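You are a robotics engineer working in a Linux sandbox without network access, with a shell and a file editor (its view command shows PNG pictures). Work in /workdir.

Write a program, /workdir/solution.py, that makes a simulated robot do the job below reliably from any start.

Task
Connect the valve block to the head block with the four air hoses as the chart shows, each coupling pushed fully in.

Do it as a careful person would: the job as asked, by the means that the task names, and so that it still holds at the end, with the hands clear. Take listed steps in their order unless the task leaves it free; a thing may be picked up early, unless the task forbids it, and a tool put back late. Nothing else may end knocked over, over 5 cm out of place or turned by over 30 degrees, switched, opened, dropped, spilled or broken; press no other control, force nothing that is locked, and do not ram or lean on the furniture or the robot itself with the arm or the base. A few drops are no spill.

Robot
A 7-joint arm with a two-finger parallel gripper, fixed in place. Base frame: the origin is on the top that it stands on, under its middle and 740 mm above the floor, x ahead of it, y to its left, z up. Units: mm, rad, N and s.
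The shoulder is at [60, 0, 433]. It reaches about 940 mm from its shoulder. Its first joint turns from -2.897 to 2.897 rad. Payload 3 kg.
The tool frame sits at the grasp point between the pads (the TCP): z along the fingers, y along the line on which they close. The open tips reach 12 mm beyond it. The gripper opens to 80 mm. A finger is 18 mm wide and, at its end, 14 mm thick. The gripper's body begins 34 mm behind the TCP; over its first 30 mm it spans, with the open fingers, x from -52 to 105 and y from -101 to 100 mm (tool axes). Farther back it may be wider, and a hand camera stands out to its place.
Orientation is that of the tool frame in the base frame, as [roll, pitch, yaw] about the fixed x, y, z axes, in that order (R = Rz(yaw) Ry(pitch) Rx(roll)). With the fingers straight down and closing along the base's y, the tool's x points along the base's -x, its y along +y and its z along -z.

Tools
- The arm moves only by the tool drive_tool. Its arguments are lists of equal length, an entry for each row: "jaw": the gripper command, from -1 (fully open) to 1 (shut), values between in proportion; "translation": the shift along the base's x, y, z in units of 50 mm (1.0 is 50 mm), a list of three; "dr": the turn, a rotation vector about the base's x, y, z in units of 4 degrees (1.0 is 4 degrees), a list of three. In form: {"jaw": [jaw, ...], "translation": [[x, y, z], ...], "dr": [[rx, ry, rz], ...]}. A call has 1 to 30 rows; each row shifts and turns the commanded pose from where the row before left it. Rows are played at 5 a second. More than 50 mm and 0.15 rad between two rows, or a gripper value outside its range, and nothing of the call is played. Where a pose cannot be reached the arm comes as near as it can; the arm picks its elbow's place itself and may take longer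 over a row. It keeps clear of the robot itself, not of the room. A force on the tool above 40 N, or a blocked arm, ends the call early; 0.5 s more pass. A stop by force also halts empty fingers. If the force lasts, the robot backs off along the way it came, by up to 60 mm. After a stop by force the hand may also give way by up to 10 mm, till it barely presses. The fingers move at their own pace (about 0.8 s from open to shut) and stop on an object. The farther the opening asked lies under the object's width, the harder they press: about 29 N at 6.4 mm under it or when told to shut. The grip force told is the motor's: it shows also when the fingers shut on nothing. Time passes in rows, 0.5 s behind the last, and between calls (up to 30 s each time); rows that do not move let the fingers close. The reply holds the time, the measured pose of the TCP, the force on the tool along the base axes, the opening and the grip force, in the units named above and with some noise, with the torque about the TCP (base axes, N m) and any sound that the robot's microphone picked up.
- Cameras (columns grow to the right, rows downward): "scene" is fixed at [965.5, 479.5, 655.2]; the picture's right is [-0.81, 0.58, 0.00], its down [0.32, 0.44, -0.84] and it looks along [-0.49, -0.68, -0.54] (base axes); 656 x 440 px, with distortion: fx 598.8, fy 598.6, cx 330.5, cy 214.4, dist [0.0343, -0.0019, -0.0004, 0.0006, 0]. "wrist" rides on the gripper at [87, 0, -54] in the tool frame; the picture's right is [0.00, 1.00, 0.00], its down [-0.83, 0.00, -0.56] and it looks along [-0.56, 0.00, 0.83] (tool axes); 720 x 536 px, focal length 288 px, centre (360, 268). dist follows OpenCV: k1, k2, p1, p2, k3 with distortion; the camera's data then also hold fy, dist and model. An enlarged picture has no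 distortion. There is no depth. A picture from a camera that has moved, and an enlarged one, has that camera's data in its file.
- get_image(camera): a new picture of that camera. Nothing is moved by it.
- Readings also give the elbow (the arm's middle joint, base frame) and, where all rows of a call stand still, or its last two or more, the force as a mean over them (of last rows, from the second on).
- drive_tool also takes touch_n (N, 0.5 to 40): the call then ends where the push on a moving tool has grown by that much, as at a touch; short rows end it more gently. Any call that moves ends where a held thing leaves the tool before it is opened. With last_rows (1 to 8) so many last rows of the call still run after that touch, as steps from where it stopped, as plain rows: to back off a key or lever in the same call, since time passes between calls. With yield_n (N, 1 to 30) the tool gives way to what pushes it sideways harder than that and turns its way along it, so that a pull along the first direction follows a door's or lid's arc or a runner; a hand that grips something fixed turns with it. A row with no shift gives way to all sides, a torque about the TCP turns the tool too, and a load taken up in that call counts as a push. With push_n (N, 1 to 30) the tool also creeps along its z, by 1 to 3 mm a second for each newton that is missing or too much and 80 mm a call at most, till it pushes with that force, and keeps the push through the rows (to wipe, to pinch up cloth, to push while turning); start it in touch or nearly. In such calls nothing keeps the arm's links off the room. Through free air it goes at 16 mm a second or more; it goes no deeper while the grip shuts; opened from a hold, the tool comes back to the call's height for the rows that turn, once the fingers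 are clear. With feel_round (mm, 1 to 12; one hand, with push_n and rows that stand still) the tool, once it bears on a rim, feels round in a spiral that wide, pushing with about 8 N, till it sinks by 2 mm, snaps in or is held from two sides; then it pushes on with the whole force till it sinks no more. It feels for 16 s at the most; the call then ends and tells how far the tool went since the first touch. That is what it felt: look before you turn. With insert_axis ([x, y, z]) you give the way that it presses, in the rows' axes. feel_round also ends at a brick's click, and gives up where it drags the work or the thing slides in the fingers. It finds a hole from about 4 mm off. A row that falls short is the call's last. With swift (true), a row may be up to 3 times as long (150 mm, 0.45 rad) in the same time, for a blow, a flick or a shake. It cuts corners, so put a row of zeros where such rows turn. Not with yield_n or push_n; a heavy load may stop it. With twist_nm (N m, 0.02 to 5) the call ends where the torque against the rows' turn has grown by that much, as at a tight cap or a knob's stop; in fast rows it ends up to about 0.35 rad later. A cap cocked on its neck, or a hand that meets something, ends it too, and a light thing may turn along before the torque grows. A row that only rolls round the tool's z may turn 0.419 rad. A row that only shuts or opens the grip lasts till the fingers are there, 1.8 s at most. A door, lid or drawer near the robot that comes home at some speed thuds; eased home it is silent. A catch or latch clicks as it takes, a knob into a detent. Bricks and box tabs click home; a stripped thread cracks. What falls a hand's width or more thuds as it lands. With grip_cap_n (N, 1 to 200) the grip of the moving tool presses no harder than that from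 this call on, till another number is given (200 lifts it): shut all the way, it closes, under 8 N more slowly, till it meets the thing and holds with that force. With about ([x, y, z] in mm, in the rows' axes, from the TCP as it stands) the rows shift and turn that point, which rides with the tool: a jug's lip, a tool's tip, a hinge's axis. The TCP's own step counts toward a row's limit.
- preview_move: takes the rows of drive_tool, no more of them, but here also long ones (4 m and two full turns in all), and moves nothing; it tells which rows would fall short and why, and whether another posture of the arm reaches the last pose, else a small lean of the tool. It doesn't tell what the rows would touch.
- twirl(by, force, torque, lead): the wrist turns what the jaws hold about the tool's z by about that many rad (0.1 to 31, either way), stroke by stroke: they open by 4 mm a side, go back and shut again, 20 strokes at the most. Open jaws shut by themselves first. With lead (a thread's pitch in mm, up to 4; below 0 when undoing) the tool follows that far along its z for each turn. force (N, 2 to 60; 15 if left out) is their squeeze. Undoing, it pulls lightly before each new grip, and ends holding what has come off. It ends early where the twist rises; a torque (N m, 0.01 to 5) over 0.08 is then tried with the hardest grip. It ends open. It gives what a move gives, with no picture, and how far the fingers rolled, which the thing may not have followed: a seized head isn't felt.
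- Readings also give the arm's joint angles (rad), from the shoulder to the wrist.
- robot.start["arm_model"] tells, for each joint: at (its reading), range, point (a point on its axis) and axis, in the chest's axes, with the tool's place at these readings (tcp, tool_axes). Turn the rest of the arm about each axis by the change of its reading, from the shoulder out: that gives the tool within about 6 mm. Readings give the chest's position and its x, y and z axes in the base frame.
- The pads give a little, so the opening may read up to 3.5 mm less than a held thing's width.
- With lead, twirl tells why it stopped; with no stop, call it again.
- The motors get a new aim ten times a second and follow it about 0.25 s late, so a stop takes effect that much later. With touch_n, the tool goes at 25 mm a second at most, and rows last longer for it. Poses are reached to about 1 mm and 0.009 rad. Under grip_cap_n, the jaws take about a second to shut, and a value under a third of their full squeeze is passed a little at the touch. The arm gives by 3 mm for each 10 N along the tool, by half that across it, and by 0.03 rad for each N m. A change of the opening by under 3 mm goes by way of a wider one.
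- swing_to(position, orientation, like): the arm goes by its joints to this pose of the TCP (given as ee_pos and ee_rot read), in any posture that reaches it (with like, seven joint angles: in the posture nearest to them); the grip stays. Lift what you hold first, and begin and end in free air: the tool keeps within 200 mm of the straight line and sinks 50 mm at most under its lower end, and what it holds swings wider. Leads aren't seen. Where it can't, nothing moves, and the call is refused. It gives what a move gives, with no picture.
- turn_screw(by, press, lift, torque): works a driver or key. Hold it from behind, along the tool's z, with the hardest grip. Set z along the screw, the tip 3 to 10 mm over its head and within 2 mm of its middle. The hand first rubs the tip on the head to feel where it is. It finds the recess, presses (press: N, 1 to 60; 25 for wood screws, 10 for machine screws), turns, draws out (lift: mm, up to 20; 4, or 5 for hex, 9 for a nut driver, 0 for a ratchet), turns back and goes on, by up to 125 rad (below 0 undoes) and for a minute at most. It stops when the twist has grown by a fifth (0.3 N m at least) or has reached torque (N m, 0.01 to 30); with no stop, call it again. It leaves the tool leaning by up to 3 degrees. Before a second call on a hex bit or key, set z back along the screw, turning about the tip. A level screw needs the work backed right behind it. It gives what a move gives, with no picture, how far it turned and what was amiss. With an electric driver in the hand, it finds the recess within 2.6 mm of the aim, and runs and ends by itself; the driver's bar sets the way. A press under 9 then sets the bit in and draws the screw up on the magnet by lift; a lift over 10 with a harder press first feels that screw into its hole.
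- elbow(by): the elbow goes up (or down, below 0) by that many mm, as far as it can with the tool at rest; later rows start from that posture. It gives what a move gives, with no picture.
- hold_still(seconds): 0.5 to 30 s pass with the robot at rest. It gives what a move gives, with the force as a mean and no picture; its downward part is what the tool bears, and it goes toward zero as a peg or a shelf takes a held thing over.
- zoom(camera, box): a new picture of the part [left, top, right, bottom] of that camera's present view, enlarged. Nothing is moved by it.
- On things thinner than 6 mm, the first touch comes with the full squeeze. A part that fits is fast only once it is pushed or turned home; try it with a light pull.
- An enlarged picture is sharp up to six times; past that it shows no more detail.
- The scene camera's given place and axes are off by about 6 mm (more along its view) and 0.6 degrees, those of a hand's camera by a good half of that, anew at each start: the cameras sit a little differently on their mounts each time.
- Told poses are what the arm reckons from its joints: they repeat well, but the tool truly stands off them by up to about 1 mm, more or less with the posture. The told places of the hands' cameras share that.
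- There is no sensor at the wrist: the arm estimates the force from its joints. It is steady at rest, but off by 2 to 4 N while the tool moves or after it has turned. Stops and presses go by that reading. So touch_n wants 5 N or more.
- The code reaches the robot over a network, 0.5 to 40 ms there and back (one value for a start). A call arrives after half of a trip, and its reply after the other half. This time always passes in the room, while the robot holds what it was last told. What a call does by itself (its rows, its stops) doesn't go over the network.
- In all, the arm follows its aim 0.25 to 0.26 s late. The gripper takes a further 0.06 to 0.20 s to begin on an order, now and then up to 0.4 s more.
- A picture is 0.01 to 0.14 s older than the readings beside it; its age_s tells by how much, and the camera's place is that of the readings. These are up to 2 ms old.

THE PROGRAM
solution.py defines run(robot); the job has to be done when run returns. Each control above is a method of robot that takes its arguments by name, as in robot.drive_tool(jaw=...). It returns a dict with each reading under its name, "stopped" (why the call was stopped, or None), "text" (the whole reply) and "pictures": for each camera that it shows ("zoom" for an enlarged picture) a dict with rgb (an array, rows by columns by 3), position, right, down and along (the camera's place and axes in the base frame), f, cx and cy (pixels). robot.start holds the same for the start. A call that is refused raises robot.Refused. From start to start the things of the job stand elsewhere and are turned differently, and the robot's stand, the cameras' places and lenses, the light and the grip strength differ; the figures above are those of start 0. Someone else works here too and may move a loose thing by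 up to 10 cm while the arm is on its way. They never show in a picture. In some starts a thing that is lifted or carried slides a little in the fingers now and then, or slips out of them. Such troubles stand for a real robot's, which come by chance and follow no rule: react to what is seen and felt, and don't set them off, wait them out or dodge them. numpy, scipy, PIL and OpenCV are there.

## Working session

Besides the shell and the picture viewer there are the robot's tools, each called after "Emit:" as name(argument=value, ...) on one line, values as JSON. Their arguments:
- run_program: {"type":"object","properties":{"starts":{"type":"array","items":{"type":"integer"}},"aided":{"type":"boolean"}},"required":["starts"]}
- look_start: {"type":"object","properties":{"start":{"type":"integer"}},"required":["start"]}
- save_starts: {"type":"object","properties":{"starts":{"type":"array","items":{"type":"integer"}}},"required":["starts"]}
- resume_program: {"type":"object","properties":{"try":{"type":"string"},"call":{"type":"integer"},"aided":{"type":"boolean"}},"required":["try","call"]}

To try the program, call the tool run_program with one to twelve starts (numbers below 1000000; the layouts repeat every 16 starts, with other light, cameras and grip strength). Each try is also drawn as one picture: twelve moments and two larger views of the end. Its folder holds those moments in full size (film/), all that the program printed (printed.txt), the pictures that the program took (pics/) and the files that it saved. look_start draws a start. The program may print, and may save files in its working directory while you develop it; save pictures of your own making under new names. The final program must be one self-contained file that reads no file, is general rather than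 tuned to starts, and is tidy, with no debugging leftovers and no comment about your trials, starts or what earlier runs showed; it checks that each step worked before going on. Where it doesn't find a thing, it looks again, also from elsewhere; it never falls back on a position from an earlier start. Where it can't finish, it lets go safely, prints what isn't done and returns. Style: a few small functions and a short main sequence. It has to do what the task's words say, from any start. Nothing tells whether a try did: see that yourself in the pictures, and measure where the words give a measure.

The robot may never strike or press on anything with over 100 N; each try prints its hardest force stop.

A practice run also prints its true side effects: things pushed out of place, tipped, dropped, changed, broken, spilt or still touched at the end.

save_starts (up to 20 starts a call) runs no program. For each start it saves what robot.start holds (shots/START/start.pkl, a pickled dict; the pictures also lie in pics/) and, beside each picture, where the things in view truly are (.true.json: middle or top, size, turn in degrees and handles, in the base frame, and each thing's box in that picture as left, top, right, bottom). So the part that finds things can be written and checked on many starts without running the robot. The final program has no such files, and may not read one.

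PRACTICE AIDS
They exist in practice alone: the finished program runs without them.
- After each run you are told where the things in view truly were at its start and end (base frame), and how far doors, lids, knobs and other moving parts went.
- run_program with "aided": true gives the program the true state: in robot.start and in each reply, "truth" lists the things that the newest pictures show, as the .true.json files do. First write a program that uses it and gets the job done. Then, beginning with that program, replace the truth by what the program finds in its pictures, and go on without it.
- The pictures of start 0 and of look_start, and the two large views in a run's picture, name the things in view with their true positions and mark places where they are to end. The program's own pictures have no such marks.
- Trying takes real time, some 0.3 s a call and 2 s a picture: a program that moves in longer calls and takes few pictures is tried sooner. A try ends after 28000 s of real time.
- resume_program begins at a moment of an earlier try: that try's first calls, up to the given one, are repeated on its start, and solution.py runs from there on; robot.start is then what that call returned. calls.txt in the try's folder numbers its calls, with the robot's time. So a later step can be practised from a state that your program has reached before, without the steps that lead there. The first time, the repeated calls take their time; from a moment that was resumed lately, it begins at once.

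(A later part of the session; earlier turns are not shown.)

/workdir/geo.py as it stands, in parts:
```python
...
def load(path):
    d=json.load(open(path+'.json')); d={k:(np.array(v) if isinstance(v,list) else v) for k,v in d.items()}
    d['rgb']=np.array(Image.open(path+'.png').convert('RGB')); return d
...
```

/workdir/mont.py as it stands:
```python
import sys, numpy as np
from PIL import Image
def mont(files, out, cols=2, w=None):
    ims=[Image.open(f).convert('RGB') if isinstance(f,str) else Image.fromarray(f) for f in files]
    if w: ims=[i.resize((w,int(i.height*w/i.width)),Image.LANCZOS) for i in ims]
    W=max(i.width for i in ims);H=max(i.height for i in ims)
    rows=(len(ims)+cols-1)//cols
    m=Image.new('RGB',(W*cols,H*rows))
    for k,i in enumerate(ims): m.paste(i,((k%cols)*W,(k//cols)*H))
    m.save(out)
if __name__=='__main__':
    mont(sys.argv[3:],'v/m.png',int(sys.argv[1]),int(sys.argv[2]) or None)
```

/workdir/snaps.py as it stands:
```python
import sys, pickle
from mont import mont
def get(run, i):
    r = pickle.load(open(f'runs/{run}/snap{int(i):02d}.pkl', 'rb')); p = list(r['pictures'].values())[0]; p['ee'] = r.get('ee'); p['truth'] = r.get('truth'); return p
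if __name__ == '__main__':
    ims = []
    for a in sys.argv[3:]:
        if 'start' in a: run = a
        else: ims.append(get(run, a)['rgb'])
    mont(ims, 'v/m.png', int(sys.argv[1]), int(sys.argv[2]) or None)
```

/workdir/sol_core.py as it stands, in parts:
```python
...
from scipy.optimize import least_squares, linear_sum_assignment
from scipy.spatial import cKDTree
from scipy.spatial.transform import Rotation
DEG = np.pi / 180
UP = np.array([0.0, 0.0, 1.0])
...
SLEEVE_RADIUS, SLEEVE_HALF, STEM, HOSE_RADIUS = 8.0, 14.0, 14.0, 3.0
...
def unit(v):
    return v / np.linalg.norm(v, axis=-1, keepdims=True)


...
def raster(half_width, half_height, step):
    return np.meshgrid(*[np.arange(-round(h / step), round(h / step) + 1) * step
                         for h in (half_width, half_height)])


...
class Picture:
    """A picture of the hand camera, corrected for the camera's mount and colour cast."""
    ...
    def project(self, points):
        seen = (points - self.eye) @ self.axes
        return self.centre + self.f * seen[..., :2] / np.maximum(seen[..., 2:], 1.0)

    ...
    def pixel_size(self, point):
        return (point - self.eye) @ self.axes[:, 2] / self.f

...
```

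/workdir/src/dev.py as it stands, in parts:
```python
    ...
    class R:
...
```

View /workdir/v/m2.png

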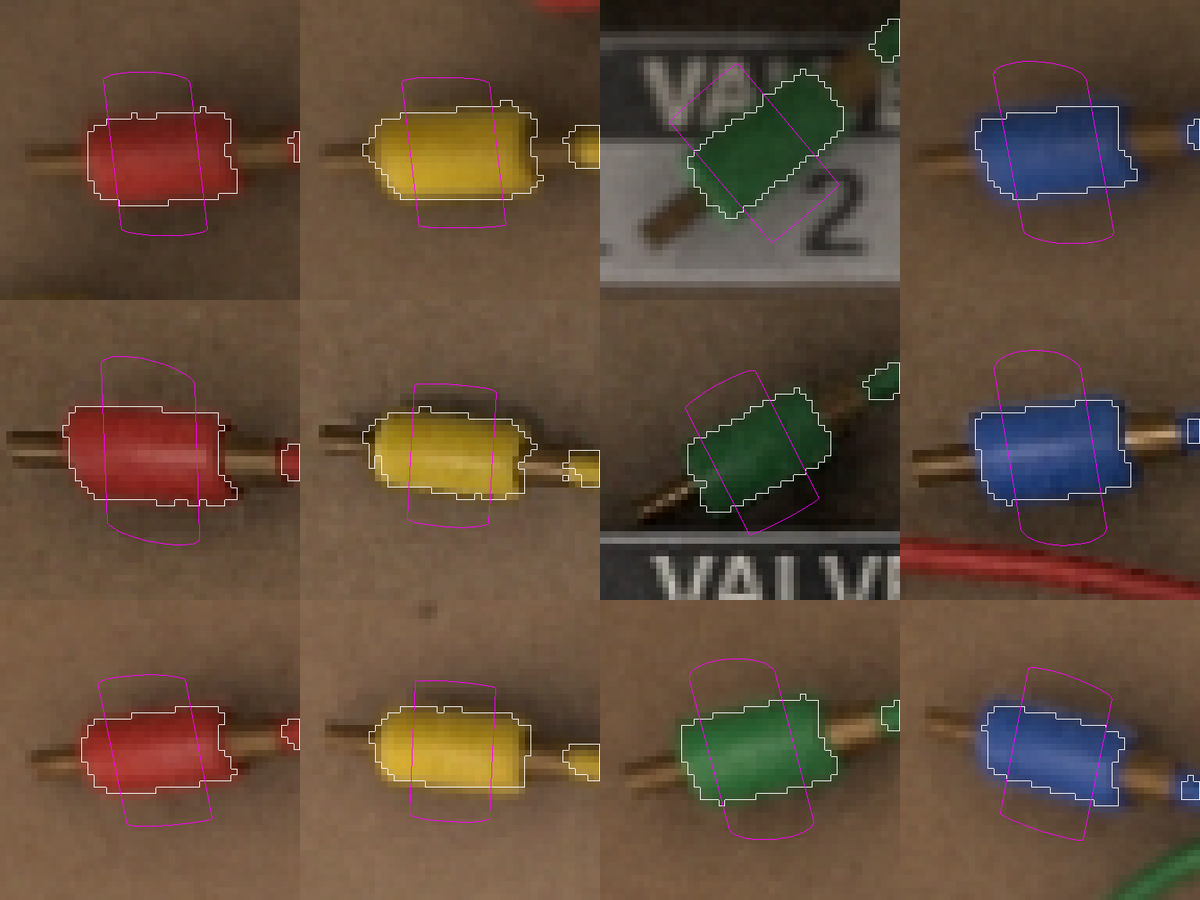

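View /workdir/v/m.png

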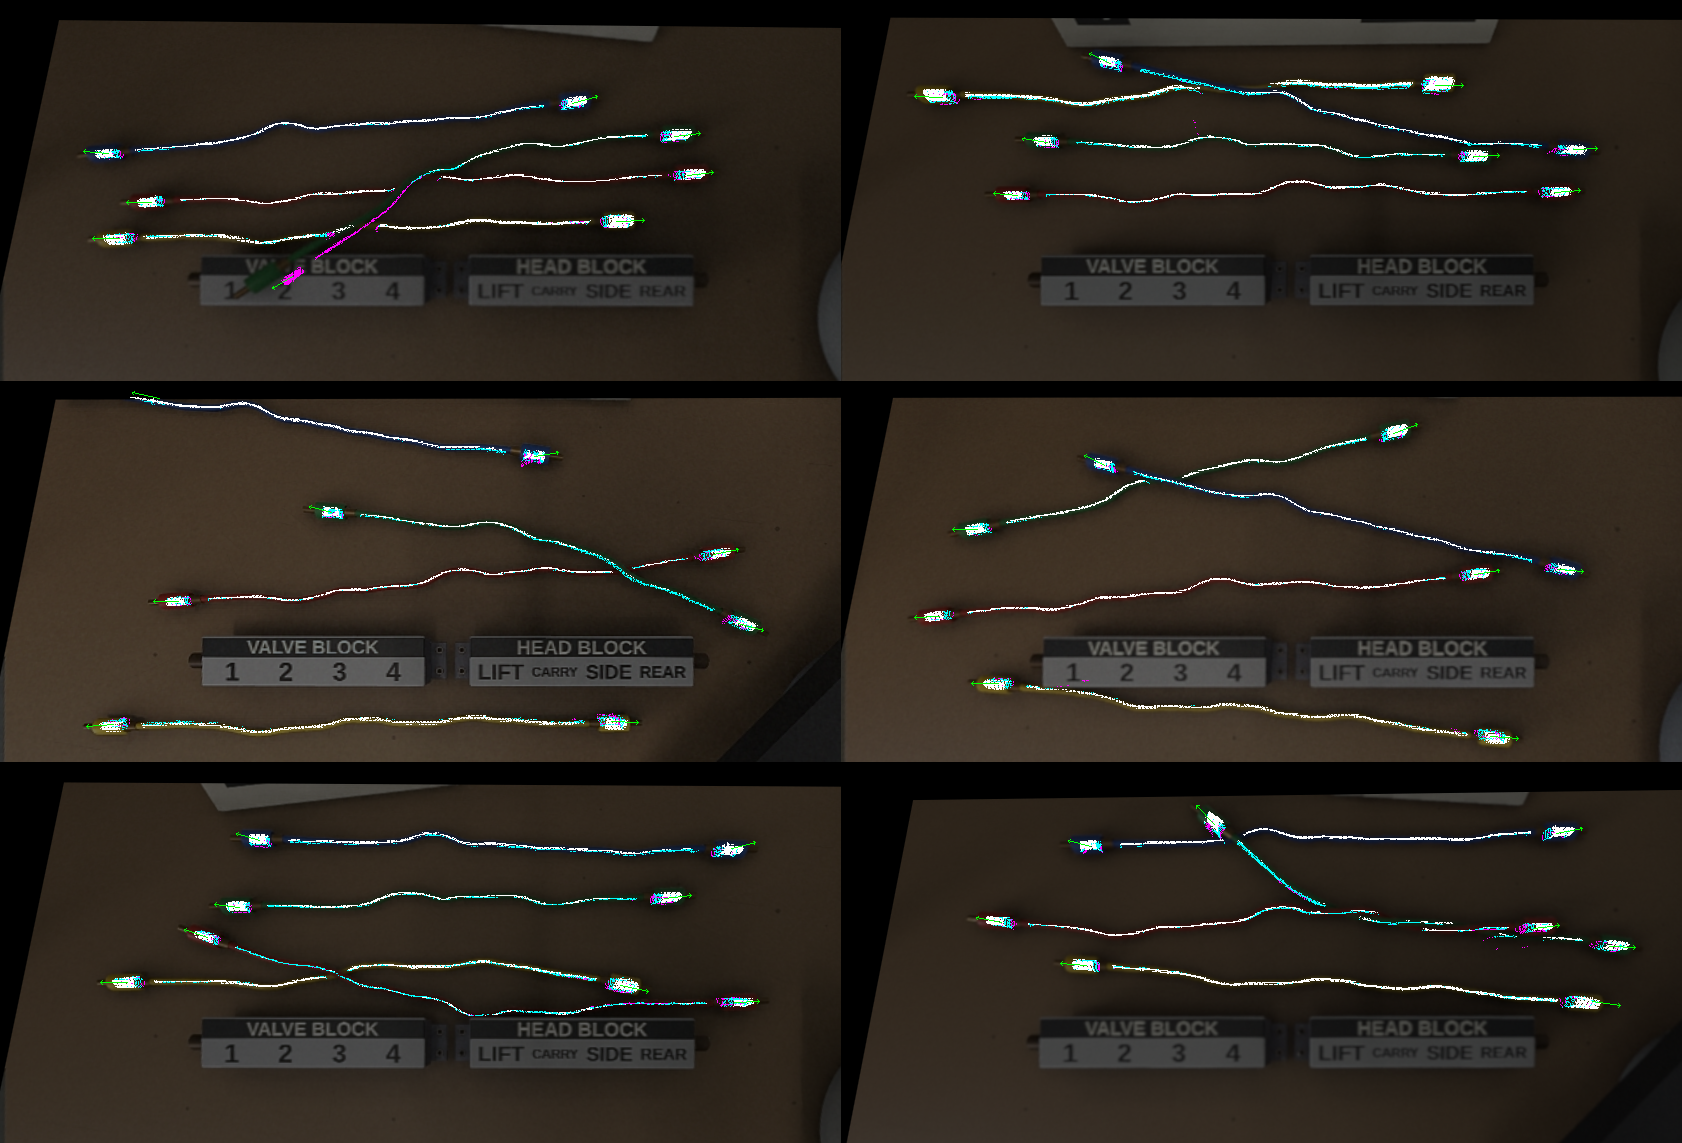

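```bash
cd /workdir && python3 - <<'E'
import pickle
for s in (0,1,3,9,13):
    d=pickle.load(open(f'shots/{s}/start.pkl','rb')); print(s,d['chest position'],d['ee_pos'],d['pictures']['wrist']['f'],d['pictures']['wrist']['rgb'].shape)
print(d.keys(), d['pictures']['wrist'].keys())
E
sed -i 's/from scipy.spatial import cKDTree/from scipy.spatial import ConvexHull, cKDTree/' src/a_base.py
cat > src/d_hoses.py <<'E'
# ---------------------------------------------------------------- hoses and couplings

Piece = namedtuple("Piece", "middle axis radius")     # a sleeve (axis toward its stem) or a bit of hose
Hose = namedtuple("Hose", "line sleeves")             # points along the hose, and its couplings


def distance(points, point):
    return np.linalg.norm(points - point, axis=-1)


def across(axis):
    """The level and the upward direction at right angles to an axis."""
    side = unit(np.cross(axis, UP) + [1e-9, 0, 0])
    return np.array([side, np.cross(side, axis)])


def beyond_outline(picture, sleeve, pixels):
    """How far, in mm, each pixel lies outside the outline of the sleeve."""
    angles = np.arange(0, 360, 12) * DEG
    circle = sleeve.middle + sleeve.radius * np.c_[np.cos(angles), np.sin(angles)] @ across(sleeve.axis)
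    rims = np.vstack([circle + end * SLEEVE_HALF * sleeve.axis for end in (-1, 1)])
    sides = ConvexHull(picture.project(rims)).equations
    return (pixels @ sides[:, :2].T + sides[:, 2]).max(axis=1) * picture.pixel_size(sleeve.middle)


def edge_pixels(mask):
    return np.vstack([np.argwhere(np.diff(mask, axis=axis)) + 0.5 * np.eye(2)[axis] for axis in (0, 1)])[:, ::-1]


def fit_sleeve(pictures, colour, guess, shifts, tilts):
    """The sleeve whose outline fits the pictures, and how much of it the last one shows.

    It may differ from the guess by about as much as each of the shifts and tilts.
    """
    def sleeve_at(x):
        return Piece(guess.middle + x[1:1 + len(shifts)] @ shifts, unit(guess.axis + x[-len(tilts):] @ tilts), guess.radius)

    def errors(x):
        misses = []
        for picture, pixels in zip(pictures, near):
            size = picture.pixel_size(guess.middle)
            miss, noise = beyond_outline(picture, sleeve_at(x), pixels) - x[0] * size, 0.1 + size / 2
            misses.append(np.arctan(miss / (slack * noise)) * slack * 4 / np.sqrt(len(pixels) + 20))
        return np.concatenate([*misses, x])

    masks = [picture.mask(colour) for picture in pictures]
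    edges, x = [edge_pixels(mask) for mask in masks], np.zeros(1 + len(shifts) + len(tilts))
    for slack in (8, 3, 1.5):
        near = [pixels[abs(beyond_outline(p, sleeve_at(x), pixels)) < slack + 1] for p, pixels in zip(pictures, edges)]
        x = least_squares(errors, x, max_nfev=25).x
    last, sleeve = pictures[-1], sleeve_at(x)
    spots = last.project(sleeve.middle) + np.reshape(raster(18, 18, 1), (2, -1)).T / last.pixel_size(sleeve.middle)
    inside = np.float32([spots[beyond_outline(last, sleeve, spots) < -0.5]])
    return sleeve, cv2.remap(masks[-1], inside, None, cv2.INTER_NEAREST).mean()


def fit_loose_sleeve(pictures, colour, guess):
    return fit_sleeve(pictures, colour, guess, 4 * np.eye(3), 0.1 * across(guess.axis))


def lift_pixels(picture, pixels, others, images):
    """For each pixel the point on its ray that the other views' images support best, and that support."""
    heights, rays = np.arange(HOSE_RADIUS, 110, 1.5), picture.rays(pixels)[:, None]
    points = picture.eye + rays * ((heights - picture.eye[2]) / rays[..., 2])[..., None]
    support = sum(cv2.remap(image, np.float32(other.project(points)), None, cv2.INTER_LINEAR)
                  for other, image in zip(others, images) if other is not picture) - 0.002 * heights
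    return points[range(len(pixels)), support.argmax(axis=1)], support.max(axis=1)


def find_hose(pictures, colour, is_open_space):
    """A hose's centre line and sleeves, from several pictures taken from above."""
    masks = [picture.mask(colour) for picture in pictures]
    thin, thick = ([cv2.GaussianBlur(np.float32(mask), (0, 0), blur / p.pixel_size(p.eye * [1, 1, 0]))
                    for p, mask in zip(pictures, masks)] for blur in (2.0, 7.0))
    line, bulges = [np.zeros((0, 3))], []
    for picture, fine, coarse in zip(pictures, thin, thick):
        ridge = np.argwhere((fine > 0.5) & (fine > 0.96 * cv2.dilate(fine, None)))[:20000, ::-1]
        peaks = np.argwhere((coarse > 0.5) & (coarse == cv2.dilate(coarse, np.ones((13, 13)))))[:20000, ::-1]
        if len(ridge):
            points, support = lift_pixels(picture, ridge, pictures, thin)
            line.append(points[(support > 0.5) & is_open_space(points)])
        if len(peaks):
            points, support = lift_pixels(picture, peaks, pictures, thick)
            bulges += [(s, p) for s, p, fair in zip(support, points, is_open_space(points)) if s > 0.45 and fair]
    line, sleeves = np.vstack(line), []
    for _, middle in sorted(bulges, key=lambda bulge: -bulge[0]):
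        tail = line[abs(distance(line, middle) - 34) < 10]
        if len(tail) and len(sleeves) < 2 and all(distance(middle, sleeve.middle) > 15 for sleeve in sleeves):
            away = middle - np.median(tail, axis=0)
            if np.linalg.norm(away) > 22:
                sleeves.append(fit_loose_sleeve(pictures, colour, Piece(middle, unit(away), SLEEVE_RADIUS))[0])
    return Hose(line, sleeves)


E
cat src/a_base.py src/b_arm.py src/c_survey.py src/d_hoses.py > sol_core.py && python3 t_hoses.py
cat > t_hand.py <<'E'
from sol_core import *
import snaps
from mont import mont
p=snaps.get('007_start0',0); print({k:v for k,v in p.items() if k not in('rgb','truth')}, p['rgb'].shape)
print([t for t in p['truth'] if 'red coup' in t['name']])
E
python3 t_hand.py; grep -h fit_ports runs/*/printed.txt | head -20; python3 snaps.py 1 0 007_start0 0
```

```text
0 [-0.1, 0.1, 433.0] [489.9, 189.6, 274.2] 288.5 (536, 720, 3)
1 [-0.1, -0.0, 432.9] [351.5, -397.8, 325.8] 288.5 (536, 720, 3)
3 [-0.1, 0.1, 432.9] [517.6, 214.2, 341.2] 288.5 (536, 720, 3)
9 [-0.0, 0.1, 433.0] [329.7, 339.6, 342.8] 288.5 (536, 720, 3)
13 [0.0, -0.2, 432.9] [424.0, -235.8, 274.1] 288.5 (536, 720, 3)
dict_keys(['stopped', 'text', 'time', 'ee_pos', 'ee_rot', 'force', 'wrist_torque', 'grip_width', 'grip_force', 'joint angles', 'elbow', 'chest position', 'chest axes', 'pictures', 'arm_model']) dict_keys(['position', 'right', 'down', 'along', 'f', 'cx', 'cy', 'age_s', 'rgb'])
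4 [0.96 1.   1.04] 2.0 8 r[-0.6 -0.5 -0.1]-1,4/0 r[-1.1 0.1 -1.8]2,0/0 y[-3.  0.5 -0.2]0,-10/0 y[2.3 -0.5 -3.4]1,-10/0 g[-1.7 0.8 0.4]2,-7/0 g[-0.3 -0.2 0.6]-2,15/11 b[-1.8 -0.3 -0.3]2,-5/0 b[0.3 -1.3 -2.1]-0,-1/0
6 [0.94 1.01 1.06] 2.1 8 r[-0. -0.7 -0.9]0,-0/0 r[0.4 -0.6 0.8]0,-4/0 y[-0.6 0. -0.3]1,-3/0 y[1.3 -0.4 0.7]-2,-7/0 g[-0.4 -0.4 -0.1]2,-8/0 g[1. -0.5 -1. ]3,5/0 b[1.1 -1.3 -0.4]2,-1/-3 b[1.6 -0.3 0.2]-1,4/0
7 [0.98 1.01 1.02] 2.1 8 r[0.6 0.8 -1.2]1,1/0 r[1.2 -0.  1.8]-0,0/0 y[-0.9 0.4 1.5]-3,-9/0 y[2.4 -0.1 -0.9]1,-4/0 g[0.7 0.6 1.1]0,-1/0 g[1.  1.3 -0.9]1,2/0 b[0.5 0.8 2. ]3,-8/0 b[1.7 0.6 -1.5]3,6/0
9 [0.96 1.01 1.04] 2.1 8 r[-0.2 -0.7 0.3]1,2/0 r[0.5 0.3 -1.1]1,-0/0 y[-1.1 -0.8 0.2]0,2/0 y[0.3 -0.8 -1.6]1,4/0 g[0.3 0.4 -0.3]0,1/0 g[-0. -0.2 1.6]0,-4/-2 b[-1.1 0.3 0.5]-3,6/0 b[-66.6 -61.6 -0.6]-0,2/0
11 [0.98 1.01 1.01] 1.8 8 r[0.1 -0.7 -0.7]1,2/0 r[0.5 -0.4 -2.6]1,3/0 y[-1.8 -0.1 -0.2]-1,1/0 y[2.2 -0.7 -1.9]2,-5/0 g[-1.3 -0.8 -1.2]-3,7/0 g[1. -0.6 -2.8]-0,-2/0 b[0.6 -0.8 -1.3]1,-2/-3 b[1.3 0.1 0.7]-1,3/0
14 [0.96 0.99 1.05] 2.3 8 r[-2.8 0.3 0.2]1,-6/1 r[-1.1 1.  2.3]-1,6/4 y[-2.8 2.4 2.4]0,-8/0 y[-2.1 -0.7 -1.9]1,-1/0 g[-2.2 0.9 1.1]0,-1/0 g[-2.1 -0.2 -0.7]0,-0/0 b[-1.6 0.4 -0.1]1,2/0 b[-4.5 0.7 -0.8]1,-5/0
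15 [0.98 1.02 1.  ] 2.0 8 r[0.2 -1.2 -1.7]-1,1/-1 r[0.8 0.1 -1. ]1,0/0 y[-0.8 -0.1 0.5]-1,-8/0 y[1.2 0.9 -1.8]1,-3/0 g[0.7 0.2 -0.4]8,-1/-3 g[0.7 0.1 -1.5]5,3/3 b[1.3 1. -0.7]2,4/0 b[0.8 -1.4 -2.6]-1,1/0
{'position': array([ 814.2, -176.1,  147.3]), 'right': array([ 0.0356, -0.9993, -0.0034]), 'down': array([-0.8266, -0.0313,  0.562 ]), 'along': array([-0.5617, -0.0172, -0.8272]), 'f': 1288.5, 'cx': 360.0, 'cy': -98.3, 'age_s': 0.12, 'ee': (array([ 727.4, -179.7,   93.7]), array([[ 9.99315578e-01,  3.69913197e-02, -1.32897569e-04],
       [ 3.69915584e-02, -9.99309129e-01,  3.59018698e-03],
       [ 0.00000000e+00, -3.59264586e-03, -9.99993546e-01]]))} (536, 720, 3)
[{'name': 'red coupling', 'centre': [736.0, -179.0, 88.0], 'size': [16.0, 16.0, 52.0], 'yaw': 92.0, 'tilt': 90, 'foot_top_z': [80.0, 96.0]}, {'name': 'red coupling', 'centre': [211.0, -197.0, 8.0], 'size': [16.0, 16.0, 52.0], 'yaw': 92.0, 'tilt': 90, 'foot_top_z': [0.0, 17.0]}]
[15] fit_ports: [480.3 -87.7] 0.04 [-1.7  1.5 -8. ] [-0.21 -0.26 -0.16]
[15] fit_ports: [478.6 -87. ] 0.02 [-1.8  1.9  1.7] [-0.05 -0.06  0.23]
[15] fit_ports: [366.2 242.5] 44.94 [-1.9  2.2  9.6] [-0.06  0.48 -0.32]
[15] fit_ports: [479.2 -36.9] 0.01 [-0.2 -0.3  0. ] [-0.15 -0.36  0.06]
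[15] fit_ports: [479.9 -86.8] -0.05 [-2.1  2.  -3.9] [-0.16 -0.15 -0.  ]
[15] fit_ports: [479.9 -36.4] 0.06 [ 0.6  3.5 -2.1] [-0.07  0.13  0.25]
[15] fit_ports: [365.8 242.7] 45.07 [-1.1  1.  -7. ] [-0.19  0.24  0.01]
```

View /workdir/v/m.png

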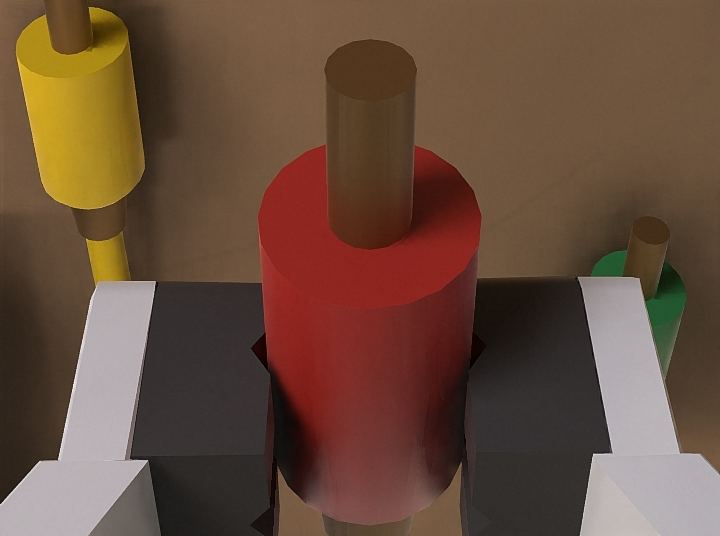

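```bash
cd /workdir && cat > t_hand.py <<'E'
from sol_core import *
import snaps
from mont import mont
from scipy.optimize import minimize
p=snaps.get('007_start0',0)
pic=Picture(p,np.zeros(6),1); pos,R=p['ee']
# free fit of hand-picked features to learn the coupling's proportions
feat={'tip':[(371,39),(371,101),(325,70),(417,70)],'front':[(258.5,218),(481.5,218),(370,306)],'base':[(370,248),(327,216),(414,216)],'rear':[(369,525)]}
a=np.arange(0,360,.5)*DEG
def err(x):
    c=pos+R@x[:3]; ax=R[:,0]; circ=np.c_[np.cos(a),np.sin(a)]@across(ax); out=[]
    for k,(s,r) in dict(tip=(x[3],x[4]),front=(0,8),base=(0,x[4]),rear=(-x[5],8)).items():
        q=pic.project(c+s*ax+r*circ); eq=ConvexHull(q).equations
        out+=list((np.array(feat[k])@eq[:,:2].T+eq[:,2]).max(1))
    return out
s=least_squares(err,[20,0,6,14,3,28]); print(s.x.round(2),s.fun.round(1))
E
python3 t_hand.py; cat runs/007_start0/printed.txt | head -30 | cut -c1-200
```

```text
[16.22  0.07 10.38 13.87  3.07 26.33] [-0.2 -0.2 -0.7 -0.5  0.3 -0.3  0.  -0.   0.6  1.   0. ]
3.1 want [ 600. -100.  200.] got [599.9, -100.4, 200.1] F [2.9, 1.4, -2.8] w 80.0 q3 -0.033
6.2 want [ 728. -179.   60.] got [728.1, -180.3, 59.3] F [2.1, -2.2, -2.9] w 31.7 q3 0.232
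7.7 want [ 728. -179.   14.] got [728.0, -179.4, 13.7] F [0.6, -0.3, -0.4] w 31.7 q3 0.218
8.8 want [ 728. -179.   14.] got [728.0, -179.4, 13.7] F [0.63, 0.23, -0.15] w 14.7 q3 0.218
10.1 want [ 728.  -179.4   93.7] got [727.4, -179.7, 93.7] F [0.21, 2.09, -2.03] w 14.7 q3 0.232
[([736.0, -179.0, 88.0], 92.0, 90), ([211.0, -197.0, 8.0], 92.0, 90)]
13.7 want [622.4 -20.   90. ] got [622.7, -20.2, 89.7] F [0.01, -1.28, -2.5] w 14.7 q3 -0.061
4 0 [626.7 -24.5  31.4] [0.0, 0.5, -0.5]
16.9 want [626.4 -44.   31.7] got [626.5, -30.5, 31.3] F [2.1, 2.9, -2.5] w 14.7 q3 -0.038 stopped in row 5: the force on the tool changed by as much as was asked; the commanded pose now lies on the r
[([626.0, -39.0, 25.0], 0.0, 90), ([241.0, -205.0, 8.0], 113.0, 90)]
3 0 [625.5 -24.2  31.8] [0.6, 1.0, -1.7]
19.9 want [625.4 -44.   31.7] got [624.8, -30.8, 31.3] F [-2.1, 0.1, 1.4] w 14.7 q3 -0.037 stopped in row 6: the force on the tool changed by as much as was asked; the commanded pose now lies on the r
[([625.0, -39.0, 26.0], 0.0, 90), ([241.0, -205.0, 8.0], 113.0, 90)]
0 3 [622.6 -24.5  34.7] [0.2, -1.1, 0.9]
22.8 want [622.4 -44.   34.7] got [622.7, -30.9, 34.6] F [2.6, 1.7, -1.8] w 14.7 q3 -0.033 stopped in row 6: the force on the tool changed by as much as was asked; the commanded pose now lies on the r
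[([623.0, -39.0, 29.0], 0.0, 90), ([241.0, -205.0, 8.0], 113.0, 90)]
2 0 [624.4 -23.9  31.8] [2.4, 0.9, -1.8]
25.7 want [624.4 -44.   31.7] got [623.6, -31.5, 31.8] F [-1.3, -0.1, 0.3] w 14.7 q3 -0.033 stopped in row 7: the force on the tool changed by as much as was asked; the commanded pose now lies on the 
[([624.0, -40.0, 26.0], 0.0, 90), ([241.0, -205.0, 8.0], 113.0, 90)]
0 -2 [623.3 -24.8  29.6] [-2.8, -2.2, -0.5]
28.6 want [622.4 -44.   29.7] got [622.9, -31.7, 30.6] F [-1.5, -0.2, 2.0] w 14.7 q3 -0.033 stopped in row 6: the force on the tool changed by as much as was asked; the commanded pose now lies on the 
[([623.0, -40.0, 25.0], 0.0, 90), ([241.0, -205.0, 8.0], 113.0, 90)]
0 2 [623.2 -23.9  32.8] [0.6, -0.2, 0.1]
31.5 want [622.4 -44.   33.7] got [622.1, -32.4, 32.1] F [-1.4, 1.2, -2.3] w 14.7 q3 -0.026 stopped in row 6: the force on the tool changed by as much as was asked; the commanded pose now lies on the 
[([622.0, -41.0, 26.0], 0.0, 90), ([241.0, -205.0, 8.0], 113.0, 90)]
-2 0 [621.1 -23.3  32.6] [1.4, 0.4, 0.1]
34.4 want [620.4 -44.   31.7] got [622.0, -32.8, 32.2] F [-1.6, 0.2, 0.8] w 14.7 q3 -0.03 stopped in row 6: the force on the tool changed by as much as was asked; the commanded pose now lies on the ro
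[([622.0, -41.0, 26.0], 0.0, 90), ([241.0, -205.0, 8.0], 113.0, 90)]
1 0 [622.5 -23.8  32.2] [-1.1, -0.8, 1.1]
37.8 want [623.4 -44.   31.7] got [622.2, -36.6, 32.0] F [-1.0, -3.5, -1.5] w 14.7 q3 -0.03 stopped in row 9: the force on the tool changed by as much as was asked; the commanded pose now lies on the 
```

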